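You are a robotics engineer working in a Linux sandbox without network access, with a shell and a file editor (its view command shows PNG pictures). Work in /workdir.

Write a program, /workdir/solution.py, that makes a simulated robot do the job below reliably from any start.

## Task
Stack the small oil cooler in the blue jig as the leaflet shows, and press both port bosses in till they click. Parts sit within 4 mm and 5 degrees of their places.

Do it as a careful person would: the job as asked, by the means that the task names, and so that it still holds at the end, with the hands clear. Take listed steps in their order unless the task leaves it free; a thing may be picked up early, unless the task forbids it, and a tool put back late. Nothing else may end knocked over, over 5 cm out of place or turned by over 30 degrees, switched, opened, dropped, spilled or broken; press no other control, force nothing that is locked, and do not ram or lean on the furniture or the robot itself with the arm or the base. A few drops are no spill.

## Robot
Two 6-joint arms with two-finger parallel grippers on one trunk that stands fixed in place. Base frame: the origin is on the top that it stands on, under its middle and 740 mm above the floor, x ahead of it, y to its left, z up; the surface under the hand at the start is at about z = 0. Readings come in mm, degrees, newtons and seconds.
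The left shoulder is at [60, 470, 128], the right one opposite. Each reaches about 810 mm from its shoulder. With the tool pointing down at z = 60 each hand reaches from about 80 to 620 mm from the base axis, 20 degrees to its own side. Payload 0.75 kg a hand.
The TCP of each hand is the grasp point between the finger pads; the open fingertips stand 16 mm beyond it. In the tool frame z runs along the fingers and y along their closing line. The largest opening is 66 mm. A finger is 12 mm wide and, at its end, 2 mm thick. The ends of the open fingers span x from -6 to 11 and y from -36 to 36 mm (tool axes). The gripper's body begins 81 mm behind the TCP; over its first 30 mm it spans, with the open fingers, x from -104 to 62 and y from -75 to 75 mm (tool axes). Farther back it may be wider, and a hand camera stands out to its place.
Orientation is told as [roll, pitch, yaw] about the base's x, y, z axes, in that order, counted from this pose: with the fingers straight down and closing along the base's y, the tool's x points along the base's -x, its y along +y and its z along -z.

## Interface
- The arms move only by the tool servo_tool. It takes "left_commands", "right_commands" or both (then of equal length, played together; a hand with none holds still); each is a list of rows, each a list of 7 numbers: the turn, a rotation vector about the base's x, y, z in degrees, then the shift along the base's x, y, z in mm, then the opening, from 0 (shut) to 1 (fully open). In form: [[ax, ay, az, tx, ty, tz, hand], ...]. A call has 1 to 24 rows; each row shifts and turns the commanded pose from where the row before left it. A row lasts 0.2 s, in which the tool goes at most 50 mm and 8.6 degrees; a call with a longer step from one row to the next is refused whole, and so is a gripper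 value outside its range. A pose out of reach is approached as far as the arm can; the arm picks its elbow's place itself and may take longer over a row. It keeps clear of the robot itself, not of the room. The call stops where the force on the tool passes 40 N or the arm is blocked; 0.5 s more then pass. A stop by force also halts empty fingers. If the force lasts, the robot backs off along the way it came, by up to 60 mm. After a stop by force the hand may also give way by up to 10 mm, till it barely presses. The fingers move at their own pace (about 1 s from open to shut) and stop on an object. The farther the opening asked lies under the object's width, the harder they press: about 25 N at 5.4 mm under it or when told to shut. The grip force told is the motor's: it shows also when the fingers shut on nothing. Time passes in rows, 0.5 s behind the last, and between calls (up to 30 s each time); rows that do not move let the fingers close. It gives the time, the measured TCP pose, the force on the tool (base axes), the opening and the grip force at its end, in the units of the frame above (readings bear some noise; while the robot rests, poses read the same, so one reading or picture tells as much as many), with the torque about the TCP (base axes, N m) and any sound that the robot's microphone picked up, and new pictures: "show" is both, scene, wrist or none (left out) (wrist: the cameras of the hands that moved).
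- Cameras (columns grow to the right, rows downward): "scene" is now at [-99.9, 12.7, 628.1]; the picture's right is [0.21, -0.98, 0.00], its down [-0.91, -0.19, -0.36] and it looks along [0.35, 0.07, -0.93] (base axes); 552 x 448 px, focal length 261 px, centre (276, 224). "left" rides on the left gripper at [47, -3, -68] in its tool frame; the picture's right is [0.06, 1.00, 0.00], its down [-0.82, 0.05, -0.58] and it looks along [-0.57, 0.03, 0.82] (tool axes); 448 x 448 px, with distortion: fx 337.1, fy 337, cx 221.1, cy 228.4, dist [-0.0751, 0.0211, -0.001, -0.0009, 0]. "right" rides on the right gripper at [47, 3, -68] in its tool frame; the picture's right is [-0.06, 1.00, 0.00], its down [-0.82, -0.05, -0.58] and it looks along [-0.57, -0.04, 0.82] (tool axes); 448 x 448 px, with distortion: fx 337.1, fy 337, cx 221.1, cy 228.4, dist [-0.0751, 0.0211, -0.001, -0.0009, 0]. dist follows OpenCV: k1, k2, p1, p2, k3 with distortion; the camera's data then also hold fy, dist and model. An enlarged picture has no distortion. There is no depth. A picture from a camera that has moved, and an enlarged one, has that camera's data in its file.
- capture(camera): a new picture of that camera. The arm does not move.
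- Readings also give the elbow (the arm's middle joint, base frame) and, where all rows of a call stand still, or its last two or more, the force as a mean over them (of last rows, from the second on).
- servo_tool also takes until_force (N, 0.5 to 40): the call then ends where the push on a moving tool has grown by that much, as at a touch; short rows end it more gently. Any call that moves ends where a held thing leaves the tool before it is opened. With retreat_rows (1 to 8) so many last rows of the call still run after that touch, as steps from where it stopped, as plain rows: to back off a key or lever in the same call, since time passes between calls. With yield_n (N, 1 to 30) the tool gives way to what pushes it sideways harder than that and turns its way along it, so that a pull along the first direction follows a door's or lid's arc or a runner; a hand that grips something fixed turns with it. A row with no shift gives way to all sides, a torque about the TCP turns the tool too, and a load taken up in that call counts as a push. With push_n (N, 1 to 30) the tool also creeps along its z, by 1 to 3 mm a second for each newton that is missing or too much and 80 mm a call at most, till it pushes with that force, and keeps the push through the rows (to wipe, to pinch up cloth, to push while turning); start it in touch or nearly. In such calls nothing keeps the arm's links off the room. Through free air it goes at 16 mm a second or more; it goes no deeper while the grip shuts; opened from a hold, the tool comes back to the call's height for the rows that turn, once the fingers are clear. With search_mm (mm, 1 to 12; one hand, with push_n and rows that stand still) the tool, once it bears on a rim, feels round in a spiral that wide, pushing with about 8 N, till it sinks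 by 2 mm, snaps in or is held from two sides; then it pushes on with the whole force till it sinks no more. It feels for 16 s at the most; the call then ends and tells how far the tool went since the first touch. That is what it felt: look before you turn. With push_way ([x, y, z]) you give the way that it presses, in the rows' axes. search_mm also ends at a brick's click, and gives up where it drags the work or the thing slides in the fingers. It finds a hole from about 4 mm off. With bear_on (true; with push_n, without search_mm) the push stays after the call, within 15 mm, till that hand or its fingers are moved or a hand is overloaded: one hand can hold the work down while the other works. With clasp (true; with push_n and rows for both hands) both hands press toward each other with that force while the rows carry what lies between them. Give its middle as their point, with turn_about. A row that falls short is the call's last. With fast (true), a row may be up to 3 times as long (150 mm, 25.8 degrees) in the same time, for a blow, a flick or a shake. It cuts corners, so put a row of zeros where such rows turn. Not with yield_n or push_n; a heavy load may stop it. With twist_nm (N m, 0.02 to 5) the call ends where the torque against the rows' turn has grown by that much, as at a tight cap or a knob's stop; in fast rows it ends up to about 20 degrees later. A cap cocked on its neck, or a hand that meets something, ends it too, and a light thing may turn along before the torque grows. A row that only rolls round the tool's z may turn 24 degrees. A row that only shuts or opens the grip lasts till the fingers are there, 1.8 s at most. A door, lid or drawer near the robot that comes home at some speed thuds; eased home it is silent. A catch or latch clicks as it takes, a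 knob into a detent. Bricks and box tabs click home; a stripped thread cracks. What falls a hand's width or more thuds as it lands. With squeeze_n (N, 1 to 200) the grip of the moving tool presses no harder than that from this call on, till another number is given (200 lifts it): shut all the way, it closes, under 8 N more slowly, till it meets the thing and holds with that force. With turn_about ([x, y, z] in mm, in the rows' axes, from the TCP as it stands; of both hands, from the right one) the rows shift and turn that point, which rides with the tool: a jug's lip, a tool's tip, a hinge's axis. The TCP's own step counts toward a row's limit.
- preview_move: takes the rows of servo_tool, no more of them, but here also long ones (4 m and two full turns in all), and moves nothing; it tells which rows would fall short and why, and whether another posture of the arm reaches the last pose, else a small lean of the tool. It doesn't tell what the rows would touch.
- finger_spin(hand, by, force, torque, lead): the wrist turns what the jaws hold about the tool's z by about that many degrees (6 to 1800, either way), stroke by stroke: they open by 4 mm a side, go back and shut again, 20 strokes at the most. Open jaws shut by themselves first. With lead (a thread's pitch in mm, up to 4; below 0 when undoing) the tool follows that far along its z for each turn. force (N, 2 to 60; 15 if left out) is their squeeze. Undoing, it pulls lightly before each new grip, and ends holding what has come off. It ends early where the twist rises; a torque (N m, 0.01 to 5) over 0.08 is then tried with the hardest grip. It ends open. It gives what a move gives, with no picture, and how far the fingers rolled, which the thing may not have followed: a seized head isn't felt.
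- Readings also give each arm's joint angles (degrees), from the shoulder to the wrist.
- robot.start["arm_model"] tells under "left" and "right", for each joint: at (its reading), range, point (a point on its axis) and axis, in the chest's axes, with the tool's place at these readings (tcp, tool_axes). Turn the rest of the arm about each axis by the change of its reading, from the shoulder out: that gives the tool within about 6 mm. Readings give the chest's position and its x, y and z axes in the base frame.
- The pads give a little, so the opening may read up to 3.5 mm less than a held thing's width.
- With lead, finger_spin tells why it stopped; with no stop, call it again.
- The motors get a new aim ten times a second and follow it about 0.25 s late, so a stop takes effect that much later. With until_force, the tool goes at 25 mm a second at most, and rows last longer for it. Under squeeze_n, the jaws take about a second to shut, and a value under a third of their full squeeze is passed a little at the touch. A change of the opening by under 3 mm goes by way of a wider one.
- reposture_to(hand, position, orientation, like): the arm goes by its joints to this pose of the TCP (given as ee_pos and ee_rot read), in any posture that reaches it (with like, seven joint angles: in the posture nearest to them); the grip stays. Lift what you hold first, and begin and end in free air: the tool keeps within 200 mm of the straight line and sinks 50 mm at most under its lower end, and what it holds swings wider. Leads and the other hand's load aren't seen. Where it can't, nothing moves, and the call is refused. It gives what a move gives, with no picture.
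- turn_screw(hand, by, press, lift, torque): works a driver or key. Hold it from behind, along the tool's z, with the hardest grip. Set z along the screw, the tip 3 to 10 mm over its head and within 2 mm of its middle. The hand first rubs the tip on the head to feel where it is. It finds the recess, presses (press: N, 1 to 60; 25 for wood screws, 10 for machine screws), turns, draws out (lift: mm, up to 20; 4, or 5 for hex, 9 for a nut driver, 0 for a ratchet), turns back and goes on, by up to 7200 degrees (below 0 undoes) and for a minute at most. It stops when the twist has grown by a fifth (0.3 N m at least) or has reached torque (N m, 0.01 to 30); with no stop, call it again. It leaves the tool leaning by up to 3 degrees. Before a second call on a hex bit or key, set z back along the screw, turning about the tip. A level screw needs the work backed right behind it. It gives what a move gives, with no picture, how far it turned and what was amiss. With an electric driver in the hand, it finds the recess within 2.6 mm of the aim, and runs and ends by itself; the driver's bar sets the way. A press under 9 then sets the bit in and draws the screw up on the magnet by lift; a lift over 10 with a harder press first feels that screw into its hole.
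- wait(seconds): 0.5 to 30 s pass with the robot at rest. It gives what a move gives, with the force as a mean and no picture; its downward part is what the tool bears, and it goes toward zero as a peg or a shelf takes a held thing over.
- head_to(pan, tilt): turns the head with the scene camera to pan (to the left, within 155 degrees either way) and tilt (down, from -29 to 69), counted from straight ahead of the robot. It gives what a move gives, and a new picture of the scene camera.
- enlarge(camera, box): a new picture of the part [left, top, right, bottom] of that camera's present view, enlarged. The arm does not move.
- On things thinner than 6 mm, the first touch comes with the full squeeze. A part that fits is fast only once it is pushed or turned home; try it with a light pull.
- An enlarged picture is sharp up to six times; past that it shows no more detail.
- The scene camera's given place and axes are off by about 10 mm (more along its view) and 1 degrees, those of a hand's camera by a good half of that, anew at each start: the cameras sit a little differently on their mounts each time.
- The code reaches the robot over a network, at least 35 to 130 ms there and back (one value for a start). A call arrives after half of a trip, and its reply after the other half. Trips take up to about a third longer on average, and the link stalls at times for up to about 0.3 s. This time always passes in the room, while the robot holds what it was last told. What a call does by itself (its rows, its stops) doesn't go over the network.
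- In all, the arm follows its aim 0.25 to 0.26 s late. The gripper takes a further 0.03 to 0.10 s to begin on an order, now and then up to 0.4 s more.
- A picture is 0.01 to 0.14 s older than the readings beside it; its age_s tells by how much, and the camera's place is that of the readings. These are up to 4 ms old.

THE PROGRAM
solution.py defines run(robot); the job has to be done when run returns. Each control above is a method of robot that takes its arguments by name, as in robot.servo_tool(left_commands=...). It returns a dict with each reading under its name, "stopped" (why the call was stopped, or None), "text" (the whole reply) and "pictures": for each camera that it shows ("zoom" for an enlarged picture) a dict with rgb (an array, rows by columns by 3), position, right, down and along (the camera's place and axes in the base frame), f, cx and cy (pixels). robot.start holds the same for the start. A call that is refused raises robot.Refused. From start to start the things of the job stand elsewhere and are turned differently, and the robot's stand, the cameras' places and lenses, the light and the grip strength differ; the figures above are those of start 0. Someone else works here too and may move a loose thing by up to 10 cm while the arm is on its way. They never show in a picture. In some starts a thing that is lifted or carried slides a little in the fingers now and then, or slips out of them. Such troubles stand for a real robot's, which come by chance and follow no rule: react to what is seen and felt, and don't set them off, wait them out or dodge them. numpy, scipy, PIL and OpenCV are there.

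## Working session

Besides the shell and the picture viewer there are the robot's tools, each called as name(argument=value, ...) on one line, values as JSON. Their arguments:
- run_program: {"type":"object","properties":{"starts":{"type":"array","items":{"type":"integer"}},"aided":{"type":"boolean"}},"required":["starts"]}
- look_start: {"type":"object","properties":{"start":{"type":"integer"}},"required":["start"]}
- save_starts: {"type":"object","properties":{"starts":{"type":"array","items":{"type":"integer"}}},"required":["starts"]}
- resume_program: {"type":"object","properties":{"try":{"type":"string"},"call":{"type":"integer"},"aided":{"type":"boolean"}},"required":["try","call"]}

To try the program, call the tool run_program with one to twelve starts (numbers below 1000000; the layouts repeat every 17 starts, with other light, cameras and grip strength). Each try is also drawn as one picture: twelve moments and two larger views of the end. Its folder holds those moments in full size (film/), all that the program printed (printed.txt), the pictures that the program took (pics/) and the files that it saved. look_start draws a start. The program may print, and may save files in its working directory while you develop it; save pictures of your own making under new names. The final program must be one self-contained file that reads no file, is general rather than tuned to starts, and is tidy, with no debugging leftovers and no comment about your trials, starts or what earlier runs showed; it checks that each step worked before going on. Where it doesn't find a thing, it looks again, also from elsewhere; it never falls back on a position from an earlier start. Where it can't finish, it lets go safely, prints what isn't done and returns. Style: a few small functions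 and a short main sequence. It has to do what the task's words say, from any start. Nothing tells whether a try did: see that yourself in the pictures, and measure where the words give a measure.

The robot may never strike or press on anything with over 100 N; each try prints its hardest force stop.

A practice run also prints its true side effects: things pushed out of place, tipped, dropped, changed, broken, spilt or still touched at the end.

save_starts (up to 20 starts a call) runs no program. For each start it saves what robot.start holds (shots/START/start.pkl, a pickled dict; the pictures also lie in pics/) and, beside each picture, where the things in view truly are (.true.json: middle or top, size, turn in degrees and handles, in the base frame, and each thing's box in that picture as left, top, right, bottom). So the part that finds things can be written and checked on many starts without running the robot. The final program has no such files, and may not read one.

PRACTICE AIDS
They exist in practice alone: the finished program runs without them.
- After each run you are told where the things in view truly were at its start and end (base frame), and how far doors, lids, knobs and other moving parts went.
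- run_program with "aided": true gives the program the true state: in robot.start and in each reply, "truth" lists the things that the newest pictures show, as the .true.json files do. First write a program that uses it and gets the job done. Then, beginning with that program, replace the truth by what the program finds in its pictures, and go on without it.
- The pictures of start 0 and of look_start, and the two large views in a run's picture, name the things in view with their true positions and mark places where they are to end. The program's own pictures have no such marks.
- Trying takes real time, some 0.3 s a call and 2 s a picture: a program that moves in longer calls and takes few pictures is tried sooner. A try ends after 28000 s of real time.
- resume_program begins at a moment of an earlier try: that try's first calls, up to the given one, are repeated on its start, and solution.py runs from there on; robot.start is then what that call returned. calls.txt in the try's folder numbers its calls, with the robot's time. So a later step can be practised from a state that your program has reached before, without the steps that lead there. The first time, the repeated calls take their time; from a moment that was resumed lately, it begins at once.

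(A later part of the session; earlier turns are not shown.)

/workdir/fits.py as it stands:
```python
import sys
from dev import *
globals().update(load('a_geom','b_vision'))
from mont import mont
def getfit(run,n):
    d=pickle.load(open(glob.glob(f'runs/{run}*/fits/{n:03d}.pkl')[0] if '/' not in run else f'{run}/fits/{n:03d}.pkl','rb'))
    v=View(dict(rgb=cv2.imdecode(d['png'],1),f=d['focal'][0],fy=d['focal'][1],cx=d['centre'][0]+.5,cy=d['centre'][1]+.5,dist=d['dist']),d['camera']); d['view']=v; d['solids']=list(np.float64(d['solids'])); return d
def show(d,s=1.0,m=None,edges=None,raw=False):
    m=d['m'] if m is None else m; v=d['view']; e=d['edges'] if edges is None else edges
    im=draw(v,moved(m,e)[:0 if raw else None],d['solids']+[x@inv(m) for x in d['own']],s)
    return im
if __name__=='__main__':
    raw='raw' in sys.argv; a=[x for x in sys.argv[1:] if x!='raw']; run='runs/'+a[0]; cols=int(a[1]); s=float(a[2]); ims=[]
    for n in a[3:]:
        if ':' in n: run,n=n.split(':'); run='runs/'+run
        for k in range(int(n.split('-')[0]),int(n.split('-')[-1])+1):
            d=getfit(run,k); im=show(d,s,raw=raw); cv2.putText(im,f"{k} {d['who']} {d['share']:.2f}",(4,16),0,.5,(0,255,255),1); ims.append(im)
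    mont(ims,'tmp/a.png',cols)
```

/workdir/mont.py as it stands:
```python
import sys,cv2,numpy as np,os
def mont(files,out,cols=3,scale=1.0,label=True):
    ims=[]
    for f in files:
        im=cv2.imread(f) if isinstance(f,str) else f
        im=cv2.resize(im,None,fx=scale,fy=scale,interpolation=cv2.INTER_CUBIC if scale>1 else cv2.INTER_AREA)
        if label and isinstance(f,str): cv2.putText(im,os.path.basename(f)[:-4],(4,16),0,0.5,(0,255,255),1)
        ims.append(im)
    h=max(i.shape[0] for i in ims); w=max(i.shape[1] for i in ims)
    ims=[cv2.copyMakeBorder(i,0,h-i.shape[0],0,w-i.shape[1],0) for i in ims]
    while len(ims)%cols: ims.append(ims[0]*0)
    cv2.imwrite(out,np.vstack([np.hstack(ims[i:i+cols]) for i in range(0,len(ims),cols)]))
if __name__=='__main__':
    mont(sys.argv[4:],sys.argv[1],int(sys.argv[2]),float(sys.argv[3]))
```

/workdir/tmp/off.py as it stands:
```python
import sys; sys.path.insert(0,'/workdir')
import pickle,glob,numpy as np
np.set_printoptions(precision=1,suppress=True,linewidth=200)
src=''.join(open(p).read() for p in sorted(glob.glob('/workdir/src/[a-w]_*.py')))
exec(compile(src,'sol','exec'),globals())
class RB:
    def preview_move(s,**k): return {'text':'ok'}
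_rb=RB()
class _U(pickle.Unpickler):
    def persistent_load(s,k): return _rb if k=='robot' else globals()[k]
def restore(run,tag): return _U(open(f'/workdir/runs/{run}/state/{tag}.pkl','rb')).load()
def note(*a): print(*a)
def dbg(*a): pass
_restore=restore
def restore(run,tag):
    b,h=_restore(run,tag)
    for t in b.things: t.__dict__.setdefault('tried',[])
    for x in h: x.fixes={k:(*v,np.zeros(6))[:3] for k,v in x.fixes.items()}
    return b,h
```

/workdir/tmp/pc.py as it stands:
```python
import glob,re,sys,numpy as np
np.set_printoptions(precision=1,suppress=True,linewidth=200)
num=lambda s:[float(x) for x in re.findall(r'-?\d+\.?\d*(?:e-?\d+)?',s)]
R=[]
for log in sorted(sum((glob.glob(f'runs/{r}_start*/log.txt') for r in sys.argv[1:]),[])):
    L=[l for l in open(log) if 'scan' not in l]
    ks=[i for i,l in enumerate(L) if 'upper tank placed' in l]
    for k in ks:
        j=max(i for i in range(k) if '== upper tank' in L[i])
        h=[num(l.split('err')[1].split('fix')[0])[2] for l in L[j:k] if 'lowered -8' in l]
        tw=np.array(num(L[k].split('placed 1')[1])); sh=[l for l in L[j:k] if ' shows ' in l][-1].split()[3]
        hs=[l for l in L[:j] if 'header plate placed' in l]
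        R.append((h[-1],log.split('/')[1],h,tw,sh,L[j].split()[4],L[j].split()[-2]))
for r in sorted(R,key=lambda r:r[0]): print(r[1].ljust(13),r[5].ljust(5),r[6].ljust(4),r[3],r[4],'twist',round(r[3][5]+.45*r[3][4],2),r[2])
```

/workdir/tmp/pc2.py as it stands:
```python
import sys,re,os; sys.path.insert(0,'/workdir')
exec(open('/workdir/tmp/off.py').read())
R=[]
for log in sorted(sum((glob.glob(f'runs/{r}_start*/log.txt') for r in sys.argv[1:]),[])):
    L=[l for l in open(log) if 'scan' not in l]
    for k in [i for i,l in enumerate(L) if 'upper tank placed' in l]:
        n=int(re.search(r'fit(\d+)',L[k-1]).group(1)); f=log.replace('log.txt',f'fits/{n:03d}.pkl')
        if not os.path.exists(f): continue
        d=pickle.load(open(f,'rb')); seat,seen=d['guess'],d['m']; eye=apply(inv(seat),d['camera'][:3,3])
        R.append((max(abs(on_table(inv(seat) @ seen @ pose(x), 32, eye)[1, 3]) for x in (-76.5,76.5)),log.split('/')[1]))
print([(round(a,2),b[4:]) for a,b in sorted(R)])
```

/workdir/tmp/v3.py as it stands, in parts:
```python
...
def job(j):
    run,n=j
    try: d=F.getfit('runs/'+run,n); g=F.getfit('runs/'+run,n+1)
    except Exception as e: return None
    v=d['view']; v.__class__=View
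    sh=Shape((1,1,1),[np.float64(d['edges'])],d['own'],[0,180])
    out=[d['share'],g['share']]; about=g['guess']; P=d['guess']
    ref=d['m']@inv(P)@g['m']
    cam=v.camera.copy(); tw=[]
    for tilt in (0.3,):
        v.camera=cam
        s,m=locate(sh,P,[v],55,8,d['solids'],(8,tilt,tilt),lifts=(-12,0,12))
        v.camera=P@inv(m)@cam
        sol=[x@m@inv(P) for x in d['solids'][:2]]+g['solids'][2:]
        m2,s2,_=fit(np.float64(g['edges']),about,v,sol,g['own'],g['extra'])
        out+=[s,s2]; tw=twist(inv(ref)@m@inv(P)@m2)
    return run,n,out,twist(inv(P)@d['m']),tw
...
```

```bash
cd /workdir; grep -v scan runs/046_start116/log.txt | tail -45 | cut -c1-220; python3 tmp/pc.py 046; python3 tmp/pc2.py 046 | sed 's/np.float64//g'; grep -H '!! trouble' runs/046_*/log.txt | cut -c1-200
```

```text
388   fit161 see_held 0.57 [-1.8  0.5 -0.6 -0.1  1.9 -0.5] [1.7 0.4 0.4 0.5 2.  2.7]
388   fit162 fit_group 0.21 [-0.2  2.8  0.9  0.5 -0.1 -0.1] [3.8 0.9 2.1 0.7 1.1 1. ]
389   fit163 measure 0.34 [ 0.7 -2.   0.5  0.2  0.  -0.4] [1.  2.  2.8 0.8 0.4 1.2]
389 first t 548.2 gap 35.2 F [-0.1, 0.8, -3.1] err [-0.9 -1.1 -0.4 -0.5  0.4  0.1] fix [-2.3 15.6  7.5] [-2.5  3.7 14.6] 
391   fit164 see_held 0.57 [-0.1  0.  -0.  -0.1  0.3 -0. ] [0.8 0.3 0.2 0.3 0.9 0.5]
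391   fit165 fit_group 0.04 [-0.   0.4  0.   0.  -0.   0. ] [1.2 0.8 1.  0.4 0.4 0.4]
392   fit166 measure 0.31 [-0.5 -0.8  0.4  0.1  0.5 -0.1] [0.6 1.  1.  0.5 0.3 0.6]
392 hover t 551.2 gap 35.2 F [-0.5, 0.5, 0.0] err [-0.5  0.4  0.3 -0.2  0.3 -0. ] fix [-2.3 15.6  7.5] [-2.5  3.7 14.6] 
393 lowered 8.0 t 553.9 gap 34.9 F [-1.7, 2.2, 9.9] err [ 4.3  0.2 16.7  0.3 -1.2 -0.9] fix [-2.3 15.6  7.5] [-2.5  3.7 14.6] 
395   fit167 see_held 0.58 [-0.1 -0.  -0.4 -0.3  0.5 -0. ] [0.8 0.3 0.2 0.3 0.9 0.5]
395   fit168 see_held 0.64 [-0.8 -0.  -0.7  0.7  5.1 -5. ] [1.4 0.4 0.6 0.5 2.5 3.6]
395   fit169 see_held 0.6 [-1.9  0.5 -0.8  0.1  2.1 -0.8] [1.7 0.4 0.5 0.5 2.1 2.6]
395   fit170 fit_group 0.21 [ 0.1  2.   1.9  1.  -0.2  0.6] [3.9 0.9 2.1 0.7 1.1 0.9]
396   fit171 measure 0.33 [ 1.2 -2.6  0.3 -0.1  0.2 -0.8] [0.9 2.  2.8 0.9 0.4 1.2]
396 first t 555.8 gap 34.9 F [0.0, -1.2, -2.0] err [-1.7 -1.1 -0.7 -0.1  0.7 -0.4] fix [-2.3 15.6  7.5] [-2.5  3.7 14.6] 
398   fit172 see_held 0.6 [-0.1  0.  -0.  -0.1  0.2 -0. ] [0.8 0.3 0.2 0.3 0.9 0.5]
398   fit173 fit_group 0.05 [ 0.   0.5 -0.   0.  -0.   0. ] [1.2 0.8 1.  0.4 0.4 0.4]
399   fit174 measure 0.29 [-0.5  0.2 -0.   0.1  0.7  0. ] [0.6 1.  1.  0.5 0.3 0.6]
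399 hover t 558.8 gap 34.9 F [-0.6, 0.2, -1.3] err [-0.1  0.2  0.  -0.2  0.3  0.2] fix [-2.3 15.6  7.5] [-2.5  3.7 14.6] 
400 lowered 8.0 t 561.5 gap 34.9 F [-0.7, 0.3, -0.9] err [-1.5  0.6  7.3  0.2  0.   0.1] fix [-2.3 15.6  7.5] [-2.5  3.7 14.6] 
401 lowered -2 t 563.5 gap 34.9 F [-1.3, 2.6, 6.5] err [ 3.5  1.3  3.9  0.4 -1.1 -0.4] fix [-2.3 15.6  7.5] [-2.5  3.7 14.6] 
406   fit175 shows 0.24 [-4.2 -3.6  0.1  0.3 -1.4  0.1] [1.4 1.2 0.5 0.5 0.7 0.9]
409   fit176 shows 0.24 [-4.2 -3.6  0.1  0.3 -1.4  0.1] [1.4 1.2 0.5 0.5 0.7 0.9]
409 !! trouble the side plate 1 is not in its place
413 stances [86. 77. 48. 50.]
414 stances [87. 77. 47. 53.]
414 recovered [array([  71.3, -261.2,  126. ]), array([ 321. , -158.9,   99.4]), array([ 15.8, 279. ,  -0.2]), array([157.7, 102. ,  -0.2])]
415   fit177 shows 0.16 [ 1.3  1.3 -0.  -0.1 -0.7 -0.1] [0.9 1.2 0.5 0.5 0.8 1. ]
415 !! trouble the side plate 1 has fallen
419 stances [86. 77. 48. 50.]
420 stances [87. 77. 47. 53.]
420 recovered [array([  71.4, -261.2,  126. ]), array([ 321. , -158.9,   99.4]), array([ 15.8, 279. ,  -0.2]), array([157.7, 102. ,  -0.2])]
421   fit178 shows 0.16 [ 1.3  1.4 -0.  -0.1 -0.7 -0.1] [0.9 1.2 0.5 0.5 0.8 1. ]
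421 !! trouble the side plate 1 has fallen
425 stances [86. 77. 49. 50.]
426 stances [87. 77. 46. 53.]
426 recovered [array([  71.3, -261.2,  126. ]), array([ 321. , -158.9,   99.4]), array([ 15.8, 279. ,  -0.3]), array([157.7, 102. ,  -0.2])]
427   fit179 shows 0.17 [ 1.3  1.3 -0.  -0.1 -0.7 -0.1] [0.9 1.2 0.5 0.5 0.8 1. ]
427 !! trouble the side plate 1 has fallen
431 stances [86. 77. 49. 50.]
432 stances [87. 77. 47. 53.]
432 recovered [array([  71.3, -261.2,  126. ]), array([ 321. , -158.9,   99.4]), array([ 15.8, 279. ,  -0.2]), array([157.7, 102. ,  -0.2])]
433   fit180 shows 0.17 [ 1.3  1.4 -0.  -0.1 -0.7 -0.1] [0.9 1.2 0.5 0.5 0.8 1. ]
433 !! trouble the side plate 1 has fallen
436 cpu 83
046_start108  right 0    [-0.7  0.5  0.   0.   0.1 -0.1] 0.82 twist -0.06 [-1.5]
046_start115  right 0    [ 0.   0.3  0.   0.   0.1 -0.1] 0.79 twist -0.06 [-1.1]
046_start106  right 0    [-0.2  0.4  0.   0.   0.3  0.1] 0.84 twist 0.24 [-0.2]
046_start109  right 0    [ 0.6 -0.4  0.   0.2 -0.3 -0.2] 0.86 twist -0.34 [-0.1]
046_start111  right 0    [-1.1 -0.   0.1 -0.  -0.   0.1] 0.9 twist 0.1 [0.1]
046_start107  right 0    [0.3 0.1 0.  0.2 0.1 0.2] 0.9 twist 0.25 [0.2]
046_start110  right 0    [-1.1 -0.5  0.1  0.1  0.1  0.1] 0.87 twist 0.15 [0.2]
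046_start117  right 0    [ 0.   0.6  0.1  0.  -0.  -0.1] 0.91 twist -0.1 [0.2]
046_start112  right 0    [-0.7  0.1  0.1  0.1  0.1  0.1] 0.87 twist 0.15 [3.4, 0.5]
046_start113  right 0    [-0.6  0.   0.1 -0.   0.  -0. ] 0.88 twist 0.0 [0.5]
046_start114  right 0    [ 0.5 -0.2  0.1  0.1  0.   0. ] 0.91 twist 0.0 [0.5]
[((0.05), 'start113'), ((0.19), 'start111'), ((0.23), 'start112'), ((0.33), 'start115'), ((0.36), 'start107'), ((0.37), 'start114'), ((0.53), 'start108'), ((0.64), 'start106'), ((0.7), 'start117'), ((0.79), 'start110'), ((0.92), 'start109')]
runs/046_start108/log.txt:604 !! trouble the right hand does not see the upper tank where it was
runs/046_start110/log.txt:649 !! trouble the right hand gets no view of the boss 2
runs/046_start111/log.txt:621 !! trouble the right hand does not see the upper tank where it was
runs/046_start113/log.txt:45 !! trouble the left hand does not see the lower tank where it was
runs/046_start114/log.txt:50 !! trouble the left arm did not get there: stopped in row 10 (left hand): the held thing left the tool; the commanded pose is now the measured one
runs/046_start116/log.txt:409 !! trouble the side plate 1 is not in its place
runs/046_start116/log.txt:415 !! trouble the side plate 1 has fallen
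runs/046_start116/log.txt:421 !! trouble the side plate 1 has fallen
runs/046_start116/log.txt:427 !! trouble the side plate 1 has fallen
runs/046_start116/log.txt:433 !! trouble the side plate 1 has fallen
```

View /workdir/runs/046_start116/film.png

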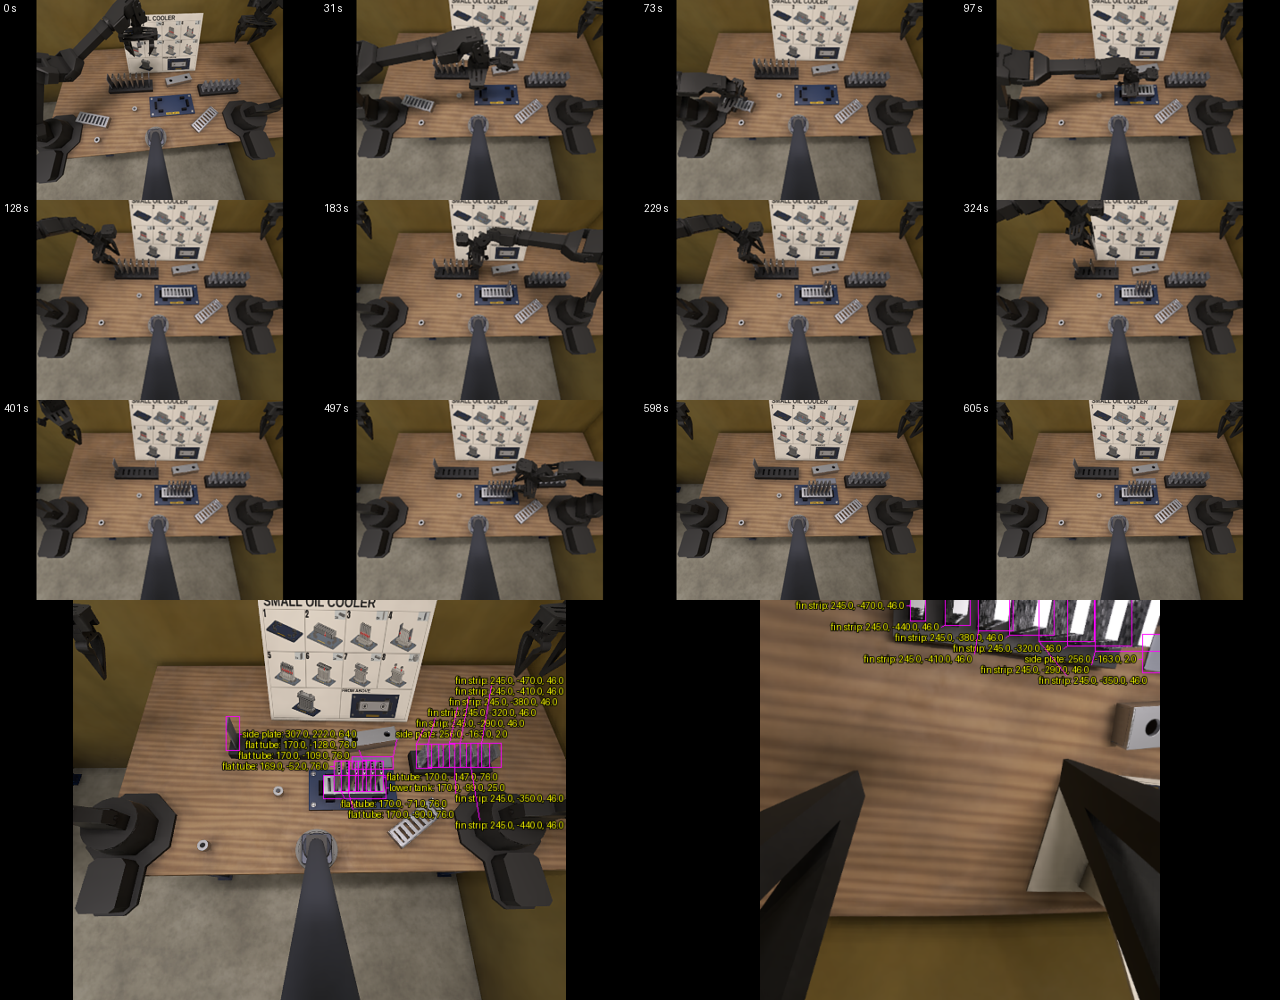

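```bash
cd /workdir && grep -v scan runs/046_start116/log.txt | awk '/== side plate 1/{p=1} p' | head -75 | cut -c1-170; grep -v scan runs/046_start116/log.txt | grep -E '^[0-9]+ (==|hover)' | cut -c1-170 | head -30
```

```text
270 == side plate 1 right 20.0 [ 0.  0. 76.] 0 180 151.99999999999997
276   fit088 fit_group 0.76 [-4.1 -1.  -0.6 -0.2 -0.4 -0.1] [0.8 0.3 0.9 0.3 0.2 0.1]
281 gripped t 420.3 gap 35.2 F [-1.3, -1.8, -0.5] fix [ 4.2 -3.4  2.9] [ 3.3 -0.6  4.9] 
282 lifted t 423.4 gap 35.2 F [0.4, 1.0, 0.8] fix [ 4.2 -3.4  2.9] [ 3.3 -0.6  4.9] 
283   fit089 see_held 0.42 [ 0.2 -0.4 -0.2 -0.5 -0.4 -0. ] [0.7 0.2 0.5 0.3 1.2 1. ]
285 over t 427.8 gap 35.2 F [1.8, 4.7, 2.4] err [ 4.1 -2.4  2.8 -0.2 -0.8 -0.3] fix [-0.9 -5.1  1.2] [ 2.5 -1.1  5.9] 
286   fit090 see_held 0.42 [ 0.   0.  -1.2 -0.1 -0.1 -0. ] [0.6 0.2 0.3 0.3 0.8 0.5]
286   fit091 see_held 0.5 [-0.9 -0.5 -1.5  0.   1.2 10.1] [1.  0.2 0.5 0.3 0.9 2.6]
286   fit092 see_held 0.53 [ 0.5 -0.   6.3 -0.1  0.5  0.8] [0.8 0.2 0.3 0.3 1.1 2.5]
289   fit093 see_held 0.53 [-0.3  0.  -1.2 -0.  -0.2  0. ] [0.7 0.2 0.3 0.3 0.6 0.5]
289   fit094 fit_group 0.6 [ 0.  -2.3  0.2 -0.9 -0.  -0.7] [0.7 0.8 1.2 0.6 0.7 0.5]
290   fit095 measure 0.32 [-0.1  0.8 -0.4 -0.5  0.2 -0.2] [0.6 0.7 1.1 0.5 0.5 0.7]
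290 first t 432.5 gap 35.2 F [1.1, 1.1, 8.9] err [-0.3  3.6 -1.8  1.  -0.   0.9] fix [ 2.  -5.1  1.3] [ 3.8 -0.6  4.7] 
298   fit096 see_held 0.59 [ 0.1  0.3 -0.4  1.5 -0.3 -0. ] [0.7 0.2 0.3 0.3 0.5 0.5]
298   fit097 fit_group 0.61 [ 0.3  0.4 -0.7  0.   0.3 -0. ] [0.6 0.4 0.5 0.3 0.3 0.3]
299   fit098 measure 0.32 [-0.2  0.2 -0.1 -0.   0.2 -0. ] [0.6 0.6 0.7 0.4 0.4 0.6]
299 hover t 443.6 gap 35.1 F [-0.3, -1.2, 24.1] err [-0.1  1.3  0.9  1.5 -0.8 -0.3] fix [ 2.3 -6.7  1.6] [ 3.9 -0.8  4.6] 
301   fit099 see_held 0.61 [-0.1 -0.  -0.   1.1 -0.2 -0.1] [0.7 0.2 0.3 0.3 0.5 0.5]
301   fit100 fit_group 0.63 [ 0.2 -0.1 -0.5 -0.   0.2  0.1] [0.6 0.4 0.5 0.3 0.3 0.3]
302   fit101 measure 0.35 [ 0.1  0.1 -0.2  0.   0.4 -0. ] [0.6 0.6 0.7 0.4 0.4 0.6]
302 hover t 445.3 gap 35.1 F [-0.6, -1.3, 24.7] err [-0.2  1.5  1.2  0.9 -0.7 -0.1] fix [ 2.1 -7.8  1.9] [ 3.9 -1.   4.6] 
305   fit102 see_held 0.63 [-0.3  0.1  0.3  0.9  0.2 -0.1] [0.7 0.2 0.3 0.3 0.5 0.5]
305   fit103 fit_group 0.64 [0.4 0.2 0.2 0.1 0.  0. ] [0.6 0.4 0.5 0.3 0.3 0.3]
306   fit104 measure 0.32 [ 0.3 -0.1 -0.1  0.1  0.4  0.1] [0.6 0.6 0.7 0.4 0.4 0.6]
306 hover t 448.4 gap 35.2 F [-1.2, 1.0, 24.0] err [-0.2  1.5  0.6  0.8 -0.3 -0.4] fix [ 1.9 -8.4  1.7] [ 3.9 -1.1  4.7] 
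313   fit105 see_held 0.4 [-0.2  0.7  0.6  0.8  0.9  0. ] [0.7 0.2 0.4 0.3 0.5 0.5]
313   fit106 fit_group 0.48 [-0.2 -0.2  1.4 -0.  -0.4 -0. ] [0.6 0.3 0.5 0.2 0.3 0.3]
314   fit107 measure 0.34 [ 2.6 -0.5  0.3 -0.  -1.6  0.1] [0.7 0.9 1.1 0.6 0.5 0.6]
314 hover t 457.3 gap 35.5 F [1.4, 3.3, 0.0] err [-0.8 -0.3 -5.6 -0.   0.6  0.1] fix [ 1.9 -6.4  0.7] [ 3.8 -0.7  4.7] 
315 lowered 8.0 t 459.9 gap 35.4 F [-0.7, 1.2, 20.5] err [ 8.4 -0.7 17.1  0.  -1.8 -0.3] fix [ 1.9 -6.4  0.7] [ 3.8 -0.7  4.7] 
317   fit108 see_held 0.41 [-0.4 -0.2 -0.2 -0.2  0.6  0. ] [0.7 0.2 0.8 0.3 0.6 0.5]
317   fit109 see_held 0.55 [ 0.   0.   5.6  0.6  3.2 -0.2] [1.3 0.3 0.3 0.4 0.9 2.3]
317   fit110 see_held 0.56 [-0.2  0.   5.9  0.5  3.   0.7] [1.4 0.3 0.4 0.4 1.  1.9]
317   fit111 fit_group 0.69 [ 0.   0.3 -0.4  0.   0.  -0.1] [0.8 0.7 1.2 0.3 0.7 0.4]
318   fit112 measure 0.38 [ 1.4 -0.5 -1.3 -0.1 -0.7  1.4] [0.6 0.7 1.1 0.5 0.5 1.5]
318 first t 461.7 gap 35.4 F [0.5, 0.2, -1.3] err [-5.5  1.3  5.8  0.6  3.3 -0.2] fix [ 2.1 -6.6  1.1] [ 3.8 -0.7  4.7] 
321   fit113 see_held 0.59 [ 0.  -0.   0.2 -0.1  0.3  0. ] [0.7 0.2 0.2 0.3 0.6 0.5]
321   fit114 fit_group 0.7 [-0.1 -0.2  0.1  0.2 -0.   0.1] [0.6 0.3 0.7 0.2 0.4 0.2]
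322   fit115 measure 0.33 [ 0.1 -0.3  0.2  0.1  0.2  0.3] [0.5 0.6 0.7 0.4 0.4 0.6]
322 hover t 466.3 gap 35.4 F [0.4, -1.8, -1.4] err [-0.2 -0.   0.4 -0.1  0.3  0.2] fix [ 0.8 -6.4  1. ] [ 3.4 -0.8  5. ] 
323 lowered 8.0 t 469.1 gap 35.4 F [-0.8, -5.8, 28.7] err [11.  -1.5 21.6 -0.4 -2.3 -0.3] fix [ 0.8 -6.4  1. ] [ 3.4 -0.8  5. ] 
325   fit116 see_held 0.6 [-1.6 -0.1  1.9  0.5  2.5  0. ] [0.7 0.2 0.2 0.3 0.6 0.5]
325   fit117 see_held 0.67 [-0.9  0.1  1.7  1.3  7.   2.5] [1.2 0.3 0.2 0.3 1.1 2.1]
325   fit118 see_held 0.67 [-1.8  0.2  1.7  1.2  6.3  2.2] [1.4 0.3 0.2 0.3 1.1 1.8]
325   fit119 fit_group 0.7 [ 0.1  0.2  0.1  0.   0.2 -0.1] [0.9 0.6 1.2 0.3 0.7 0.4]
326   fit120 measure 0.4 [ 0.7 -0.1 -0.8 -0.4  0.1  2.2] [0.5 0.7 1.  0.4 0.4 1.3]
326 first t 470.9 gap 35.4 F [-1.0, -2.1, -3.7] err [-10.5   1.7   1.3   1.3   7.    2.8] fix [ 1.  -7.4  0.6] [ 3.6 -1.   4.8] 
334   fit121 see_held 0.62 [-0.6  0.1 -0.7  0.2  1.3  0.1] [0.7 0.2 0.2 0.3 0.6 0.5]
334   fit122 fit_group 0.68 [-0.1  0.8  0.4 -0.1 -0.3  0. ] [0.6 0.3 0.6 0.3 0.3 0.3]
335   fit123 measure 0.38 [ 0.5  0.3 -0.5 -0.4  0.4 -0.1] [0.5 0.6 0.6 0.4 0.3 0.6]
335 hover t 483.0 gap 35.4 F [-1.4, -1.5, -0.9] err [-2.3  0.3 -3.3  0.8  1.9  0.1] fix [ 2.3 -6.2  0.7] [ 3.6 -0.7  4.8] 
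339   fit124 see_held 0.62 [ 0.1  0.  -0.1  0.   0.3  0.1] [0.7 0.2 0.2 0.3 0.6 0.5]
339   fit125 fit_group 0.66 [ 0.1  0.3 -0.1 -0.2 -0.1 -0. ] [0.7 0.3 0.6 0.2 0.3 0.2]
340   fit126 measure 0.27 [ 0.2  0.  -0.1 -0.   0.1  0. ] [0.5 0.6 0.7 0.4 0.4 0.6]
340 hover t 487.6 gap 35.4 F [-0.4, 2.9, -0.2] err [-0.6 -0.6  1.3  0.7  0.4 -0.4] fix [ 3.7 -5.9  1.2] [ 3.9 -0.5  4.6] 
341 lowered 8.0 t 490.3 gap 35.0 F [-1.1, -6.7, 20.4] err [ 8.7 -3.4 22.  -0.2 -2.5 -0.5] fix [ 3.7 -5.9  1.2] [ 3.9 -0.5  4.6] 
343   fit127 see_held 0.6 [-0.8 -0.2  0.3  0.   0.8 -0. ] [0.8 0.2 0.2 0.3 0.8 0.5]
343   fit128 see_held 0.63 [ -0.1   0.6   0.3  -0.8   2.1 -10.8] [1.3 0.4 0.2 0.4 1.2 2.6]
343   fit129 see_held 0.65 [ 0.4 -0.5  0.2  0.3  4.1 -1.5] [1.3 0.2 0.2 0.3 1.3 2.7]
343   fit130 fit_group 0.65 [-0.4  0.7 -0.5 -0.4 -0.5 -0. ] [1.4 0.4 1.2 0.3 0.6 0.3]
344   fit131 measure 0.21 [-0.1  0.4 -0.5  0.   0.4 -0.1] [0.7 0.6 1.  0.4 0.4 0.6]
344 first t 492.1 gap 35.0 F [1.8, 1.4, 0.4] err [-0.8 -2.4  2.3  0.3  0.9 -0.4] fix [ 6.3 -3.4  2.8] [4.3 0.1 4.4] 
352   fit132 see_held 0.6 [-0.2 -0.  -0.  -0.   0.3 -0. ] [0.7 0.2 0.2 0.3 0.7 0.5]
352   fit133 fit_group 0.63 [ 0.5 -0.2 -0.  -0.   0.  -0. ] [0.8 0.3 0.6 0.2 0.3 0.2]
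353   fit134 measure 0.19 [-0.1  0.1 -0.1  0.   0.5 -0. ] [0.6 0.6 0.7 0.4 0.4 0.6]
353 hover t 503.5 gap 35.0 F [1.4, 0.3, -0.7] err [-1.   0.6 -0.4  0.3  0.3 -0.1] fix [ 6.2 -4.1  2.7] [4.4 0.1 4.3] 
354 lowered 8.0 t 506.2 gap 34.8 F [-1.4, -3.8, 15.6] err [ 9.5 -0.9 21.7 -0.2 -2.7 -0.2] fix [ 6.2 -4.1  2.7] [4.4 0.1 4.3] 
356   fit135 see_held 0.47 [-0.9  0.3 -0.3  0.   0.5 -0.1] [0.8 0.3 0.2 0.4 0.9 0.5]
356   fit136 see_held 0.72 [ 0.6  0.7 -0.4 -1.4  4.9 -8.9] [1.8 0.5 0.3 0.6 2.5 6.1]
356   fit137 see_held 0.65 [ 1.3 -0.  -0.6 -1.7  3.3 -1.2] [2.1 0.6 0.4 0.6 1.9 2.8]
356   fit138 fit_group 0.64 [-0.7  0.8 -0.  -0.2 -0.2 -0.2] [2.4 0.5 1.5 0.3 0.8 0.4]
357   fit139 measure 0.62 [-0.2  2.3 -1.3  0.2  3.5 -5.9] [0.5 0.7 1.2 0.5 0.3 0.7]
357 first t 508.0 gap 34.8 F [-0.7, 1.8, 0.0] err [ -3.6   0.2   0.5  -0.8   8.2 -15. ] fix [-2.3 15.6  7.5] [-2.5  3.7 14.6] 
365   fit140 see_held 0.58 [-0.1 -0.1 -0.2 -0.1  0.1 -0. ] [0.8 0.3 0.2 0.3 0.9 0.5]
365   fit141 fit_group 0.17 [ 0.   2.2  0.5  0.2 -0.1  0.3] [1.2 0.7 0.9 0.4 0.4 0.4]
34 == lower tank left 10.0 [-22.   0.  17.] 0 0 42.0
62 hover t 101.1 gap 53.6 F [-0.2, -1.6, -2.4] err [-0.  -0.3 -0.1  0.1 -0.9 -0.3] fix [-2.9  5.   1.6] [ 1.3 -1.9 -1.7] 
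71 == tube 6 left 30.0 [ 0.  0. 76.] 0 0 57.99999999999999
96 hover t 149.1 gap 34.8 F [1.1, -6.3, 1.3] err [-0.  -0.   0.1 -0.1 -0.1  0.2] fix [-1.2  4.8  2.3] [ 1.5 -1.6 -1.8] 
105 == tube 1 right 30.0 [ 0.  0. 91.] 0 180 151.99999999999997
133 hover t 202.9 gap 34.7 F [-0.4, -1.0, -1.5] err [ 0.4 -0.8  0.8  0.  -0.2  0. ] fix [-0.9 -5.1  1.2] [ 2.5 -1.1  5.9] 
142 == tube 5 left 30.0 [ 0.  0. 91.] 0 0 151.99999999999997
165 hover t 251.8 gap 34.2 F [0.1, -0.8, 1.7] err [ 0.2  0.2  0.9  0.2 -0.1  0.1] fix [-0.2  3.8  3.8] [ 1.6 -1.1 -2.2] 
174 == tube 2 left 30.0 [ 0.  0. 91.] 0 0 151.99999999999997
195 hover t 293.5 gap 34.7 F [1.8, -4.2, 1.0] err [-0.6  0.2 -0.2  0.1 -0.8  0. ] fix [-2.   5.2  3.9] [ 1.5 -1.3 -2.7] 
204 == tube 3 left 20.0 [ 0.  0. 76.] 0 0 151.99999999999997
231 hover t 343.5 gap 34.4 F [1.7, -4.8, 0.7] err [ 0.1 -0.  -0.1  0.1 -0.   0.1] fix [-0.1  3.3  3.1] [ 1.6 -1.  -2.1] 
240 == tube 4 left 20.0 [ 0.  0. 91.] 0 0 151.99999999999997
261 hover t 386.1 gap 34.7 F [-1.2, 3.7, -2.6] err [-0.2  0.7 -0.4 -0.1  0.1 -0.1] fix [0.3 3.9 3.4] [ 1.6 -1.1 -2.1] 
270 == side plate 1 right 20.0 [ 0.  0. 76.] 0 180 151.99999999999997
299 hover t 443.6 gap 35.1 F [-0.3, -1.2, 24.1] err [-0.1  1.3  0.9  1.5 -0.8 -0.3] fix [ 2.3 -6.7  1.6] [ 3.9 -0.8  4.6] 
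302 hover t 445.3 gap 35.1 F [-0.6, -1.3, 24.7] err [-0.2  1.5  1.2  0.9 -0.7 -0.1] fix [ 2.1 -7.8  1.9] [ 3.9 -1.   4.6] 
306 hover t 448.4 gap 35.2 F [-1.2, 1.0, 24.0] err [-0.2  1.5  0.6  0.8 -0.3 -0.4] fix [ 1.9 -8.4  1.7] [ 3.9 -1.1  4.7] 
314 hover t 457.3 gap 35.5 F [1.4, 3.3, 0.0] err [-0.8 -0.3 -5.6 -0.   0.6  0.1] fix [ 1.9 -6.4  0.7] [ 3.8 -0.7  4.7] 
322 hover t 466.3 gap 35.4 F [0.4, -1.8, -1.4] err [-0.2 -0.   0.4 -0.1  0.3  0.2] fix [ 0.8 -6.4  1. ] [ 3.4 -0.8  5. ] 
335 hover t 483.0 gap 35.4 F [-1.4, -1.5, -0.9] err [-2.3  0.3 -3.3  0.8  1.9  0.1] fix [ 2.3 -6.2  0.7] [ 3.6 -0.7  4.8] 
340 hover t 487.6 gap 35.4 F [-0.4, 2.9, -0.2] err [-0.6 -0.6  1.3  0.7  0.4 -0.4] fix [ 3.7 -5.9  1.2] [ 3.9 -0.5  4.6] 
353 hover t 503.5 gap 35.0 F [1.4, 0.3, -0.7] err [-1.   0.6 -0.4  0.3  0.3 -0.1] fix [ 6.2 -4.1  2.7] [4.4 0.1 4.3] 
366 hover t 520.8 gap 34.8 F [-0.2, 1.3, -0.6] err [ 1.   0.3  0.3  0.4 -0.2  0.4] fix [-2.3 15.6  7.5] [-2.5  3.7 14.6] 
374 hover t 529.9 gap 34.8 F [-0.8, 0.2, -1.2] err [-0.7 -0.2 -0.4 -0.   0.1 -0. ] fix [-2.3 15.6  7.5] [-2.5  3.7 14.6] 
385 hover t 543.4 gap 34.8 F [1.0, -0.2, -0.6] err [-0.8  0.1 -1.  -0.2  0.5 -0.1] fix [-2.3 15.6  7.5] [-2.5  3.7 14.6] 
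392 hover t 551.2 gap 35.2 F [-0.5, 0.5, 0.0] err [-0.5  0.4  0.3 -0.2  0.3 -0. ] fix [-2.3 15.6  7.5] [-2.5  3.7 14.6] 
399 hover t 558.8 gap 34.9 F [-0.6, 0.2, -1.3] err [-0.1  0.2  0.  -0.2  0.3  0.2] fix [-2.3 15.6  7.5] [-2.5  3.7 14.6] 
```

```bash
cd /workdir && python3 fits.py 046_start116 3 1 88-89 91-96 110; grep -h -A14 '== side plate' runs/04[0246]*/log.txt runs/039*/log.txt | grep -A1 lifted | grep see_held | awk '{print $4}' | sort | tr '\n' ' '
```

```text
0.37 0.42 0.44 0.45 0.46 0.49 0.49 0.49 0.52 0.53 0.53 0.54 0.54 0.54 0.54 0.54 0.55 0.56 0.56 0.59 0.59 0.59 0.59 0.6 0.6 0.6 0.6 0.61 0.61 0.61 0.61 0.61 0.61 0.61 0.62 0.62 0.62 0.62 0.63 0.64 0.64 0.64 0.65 0.65 0.65 0.65 0.65 0.65 0.66 0.66 0.66 0.66 0.67 0.67 0.67 0.67 0.67 0.67 0.67 0.67 0.67 0.68 0.68 0.68 0.68 0.68 0.68 0.68 0.69 0.69 0.69 0.69 0.69 0.69 0.69 0.7 0.7 0.7 0.71 0.71 0.71 0.71 0.71 0.71 0.71 0.72 0.72 0.72 0.72 0.72 0.72 0.73 0.73 0.73 0.73 0.73 0.73 0.73 0.73 0.73 0.73 0.74 0.74 0.74 0.74 0.75 0.75 0.75 0.75 0.75 0.75 0.76 0.77 0.77 0.79 
```

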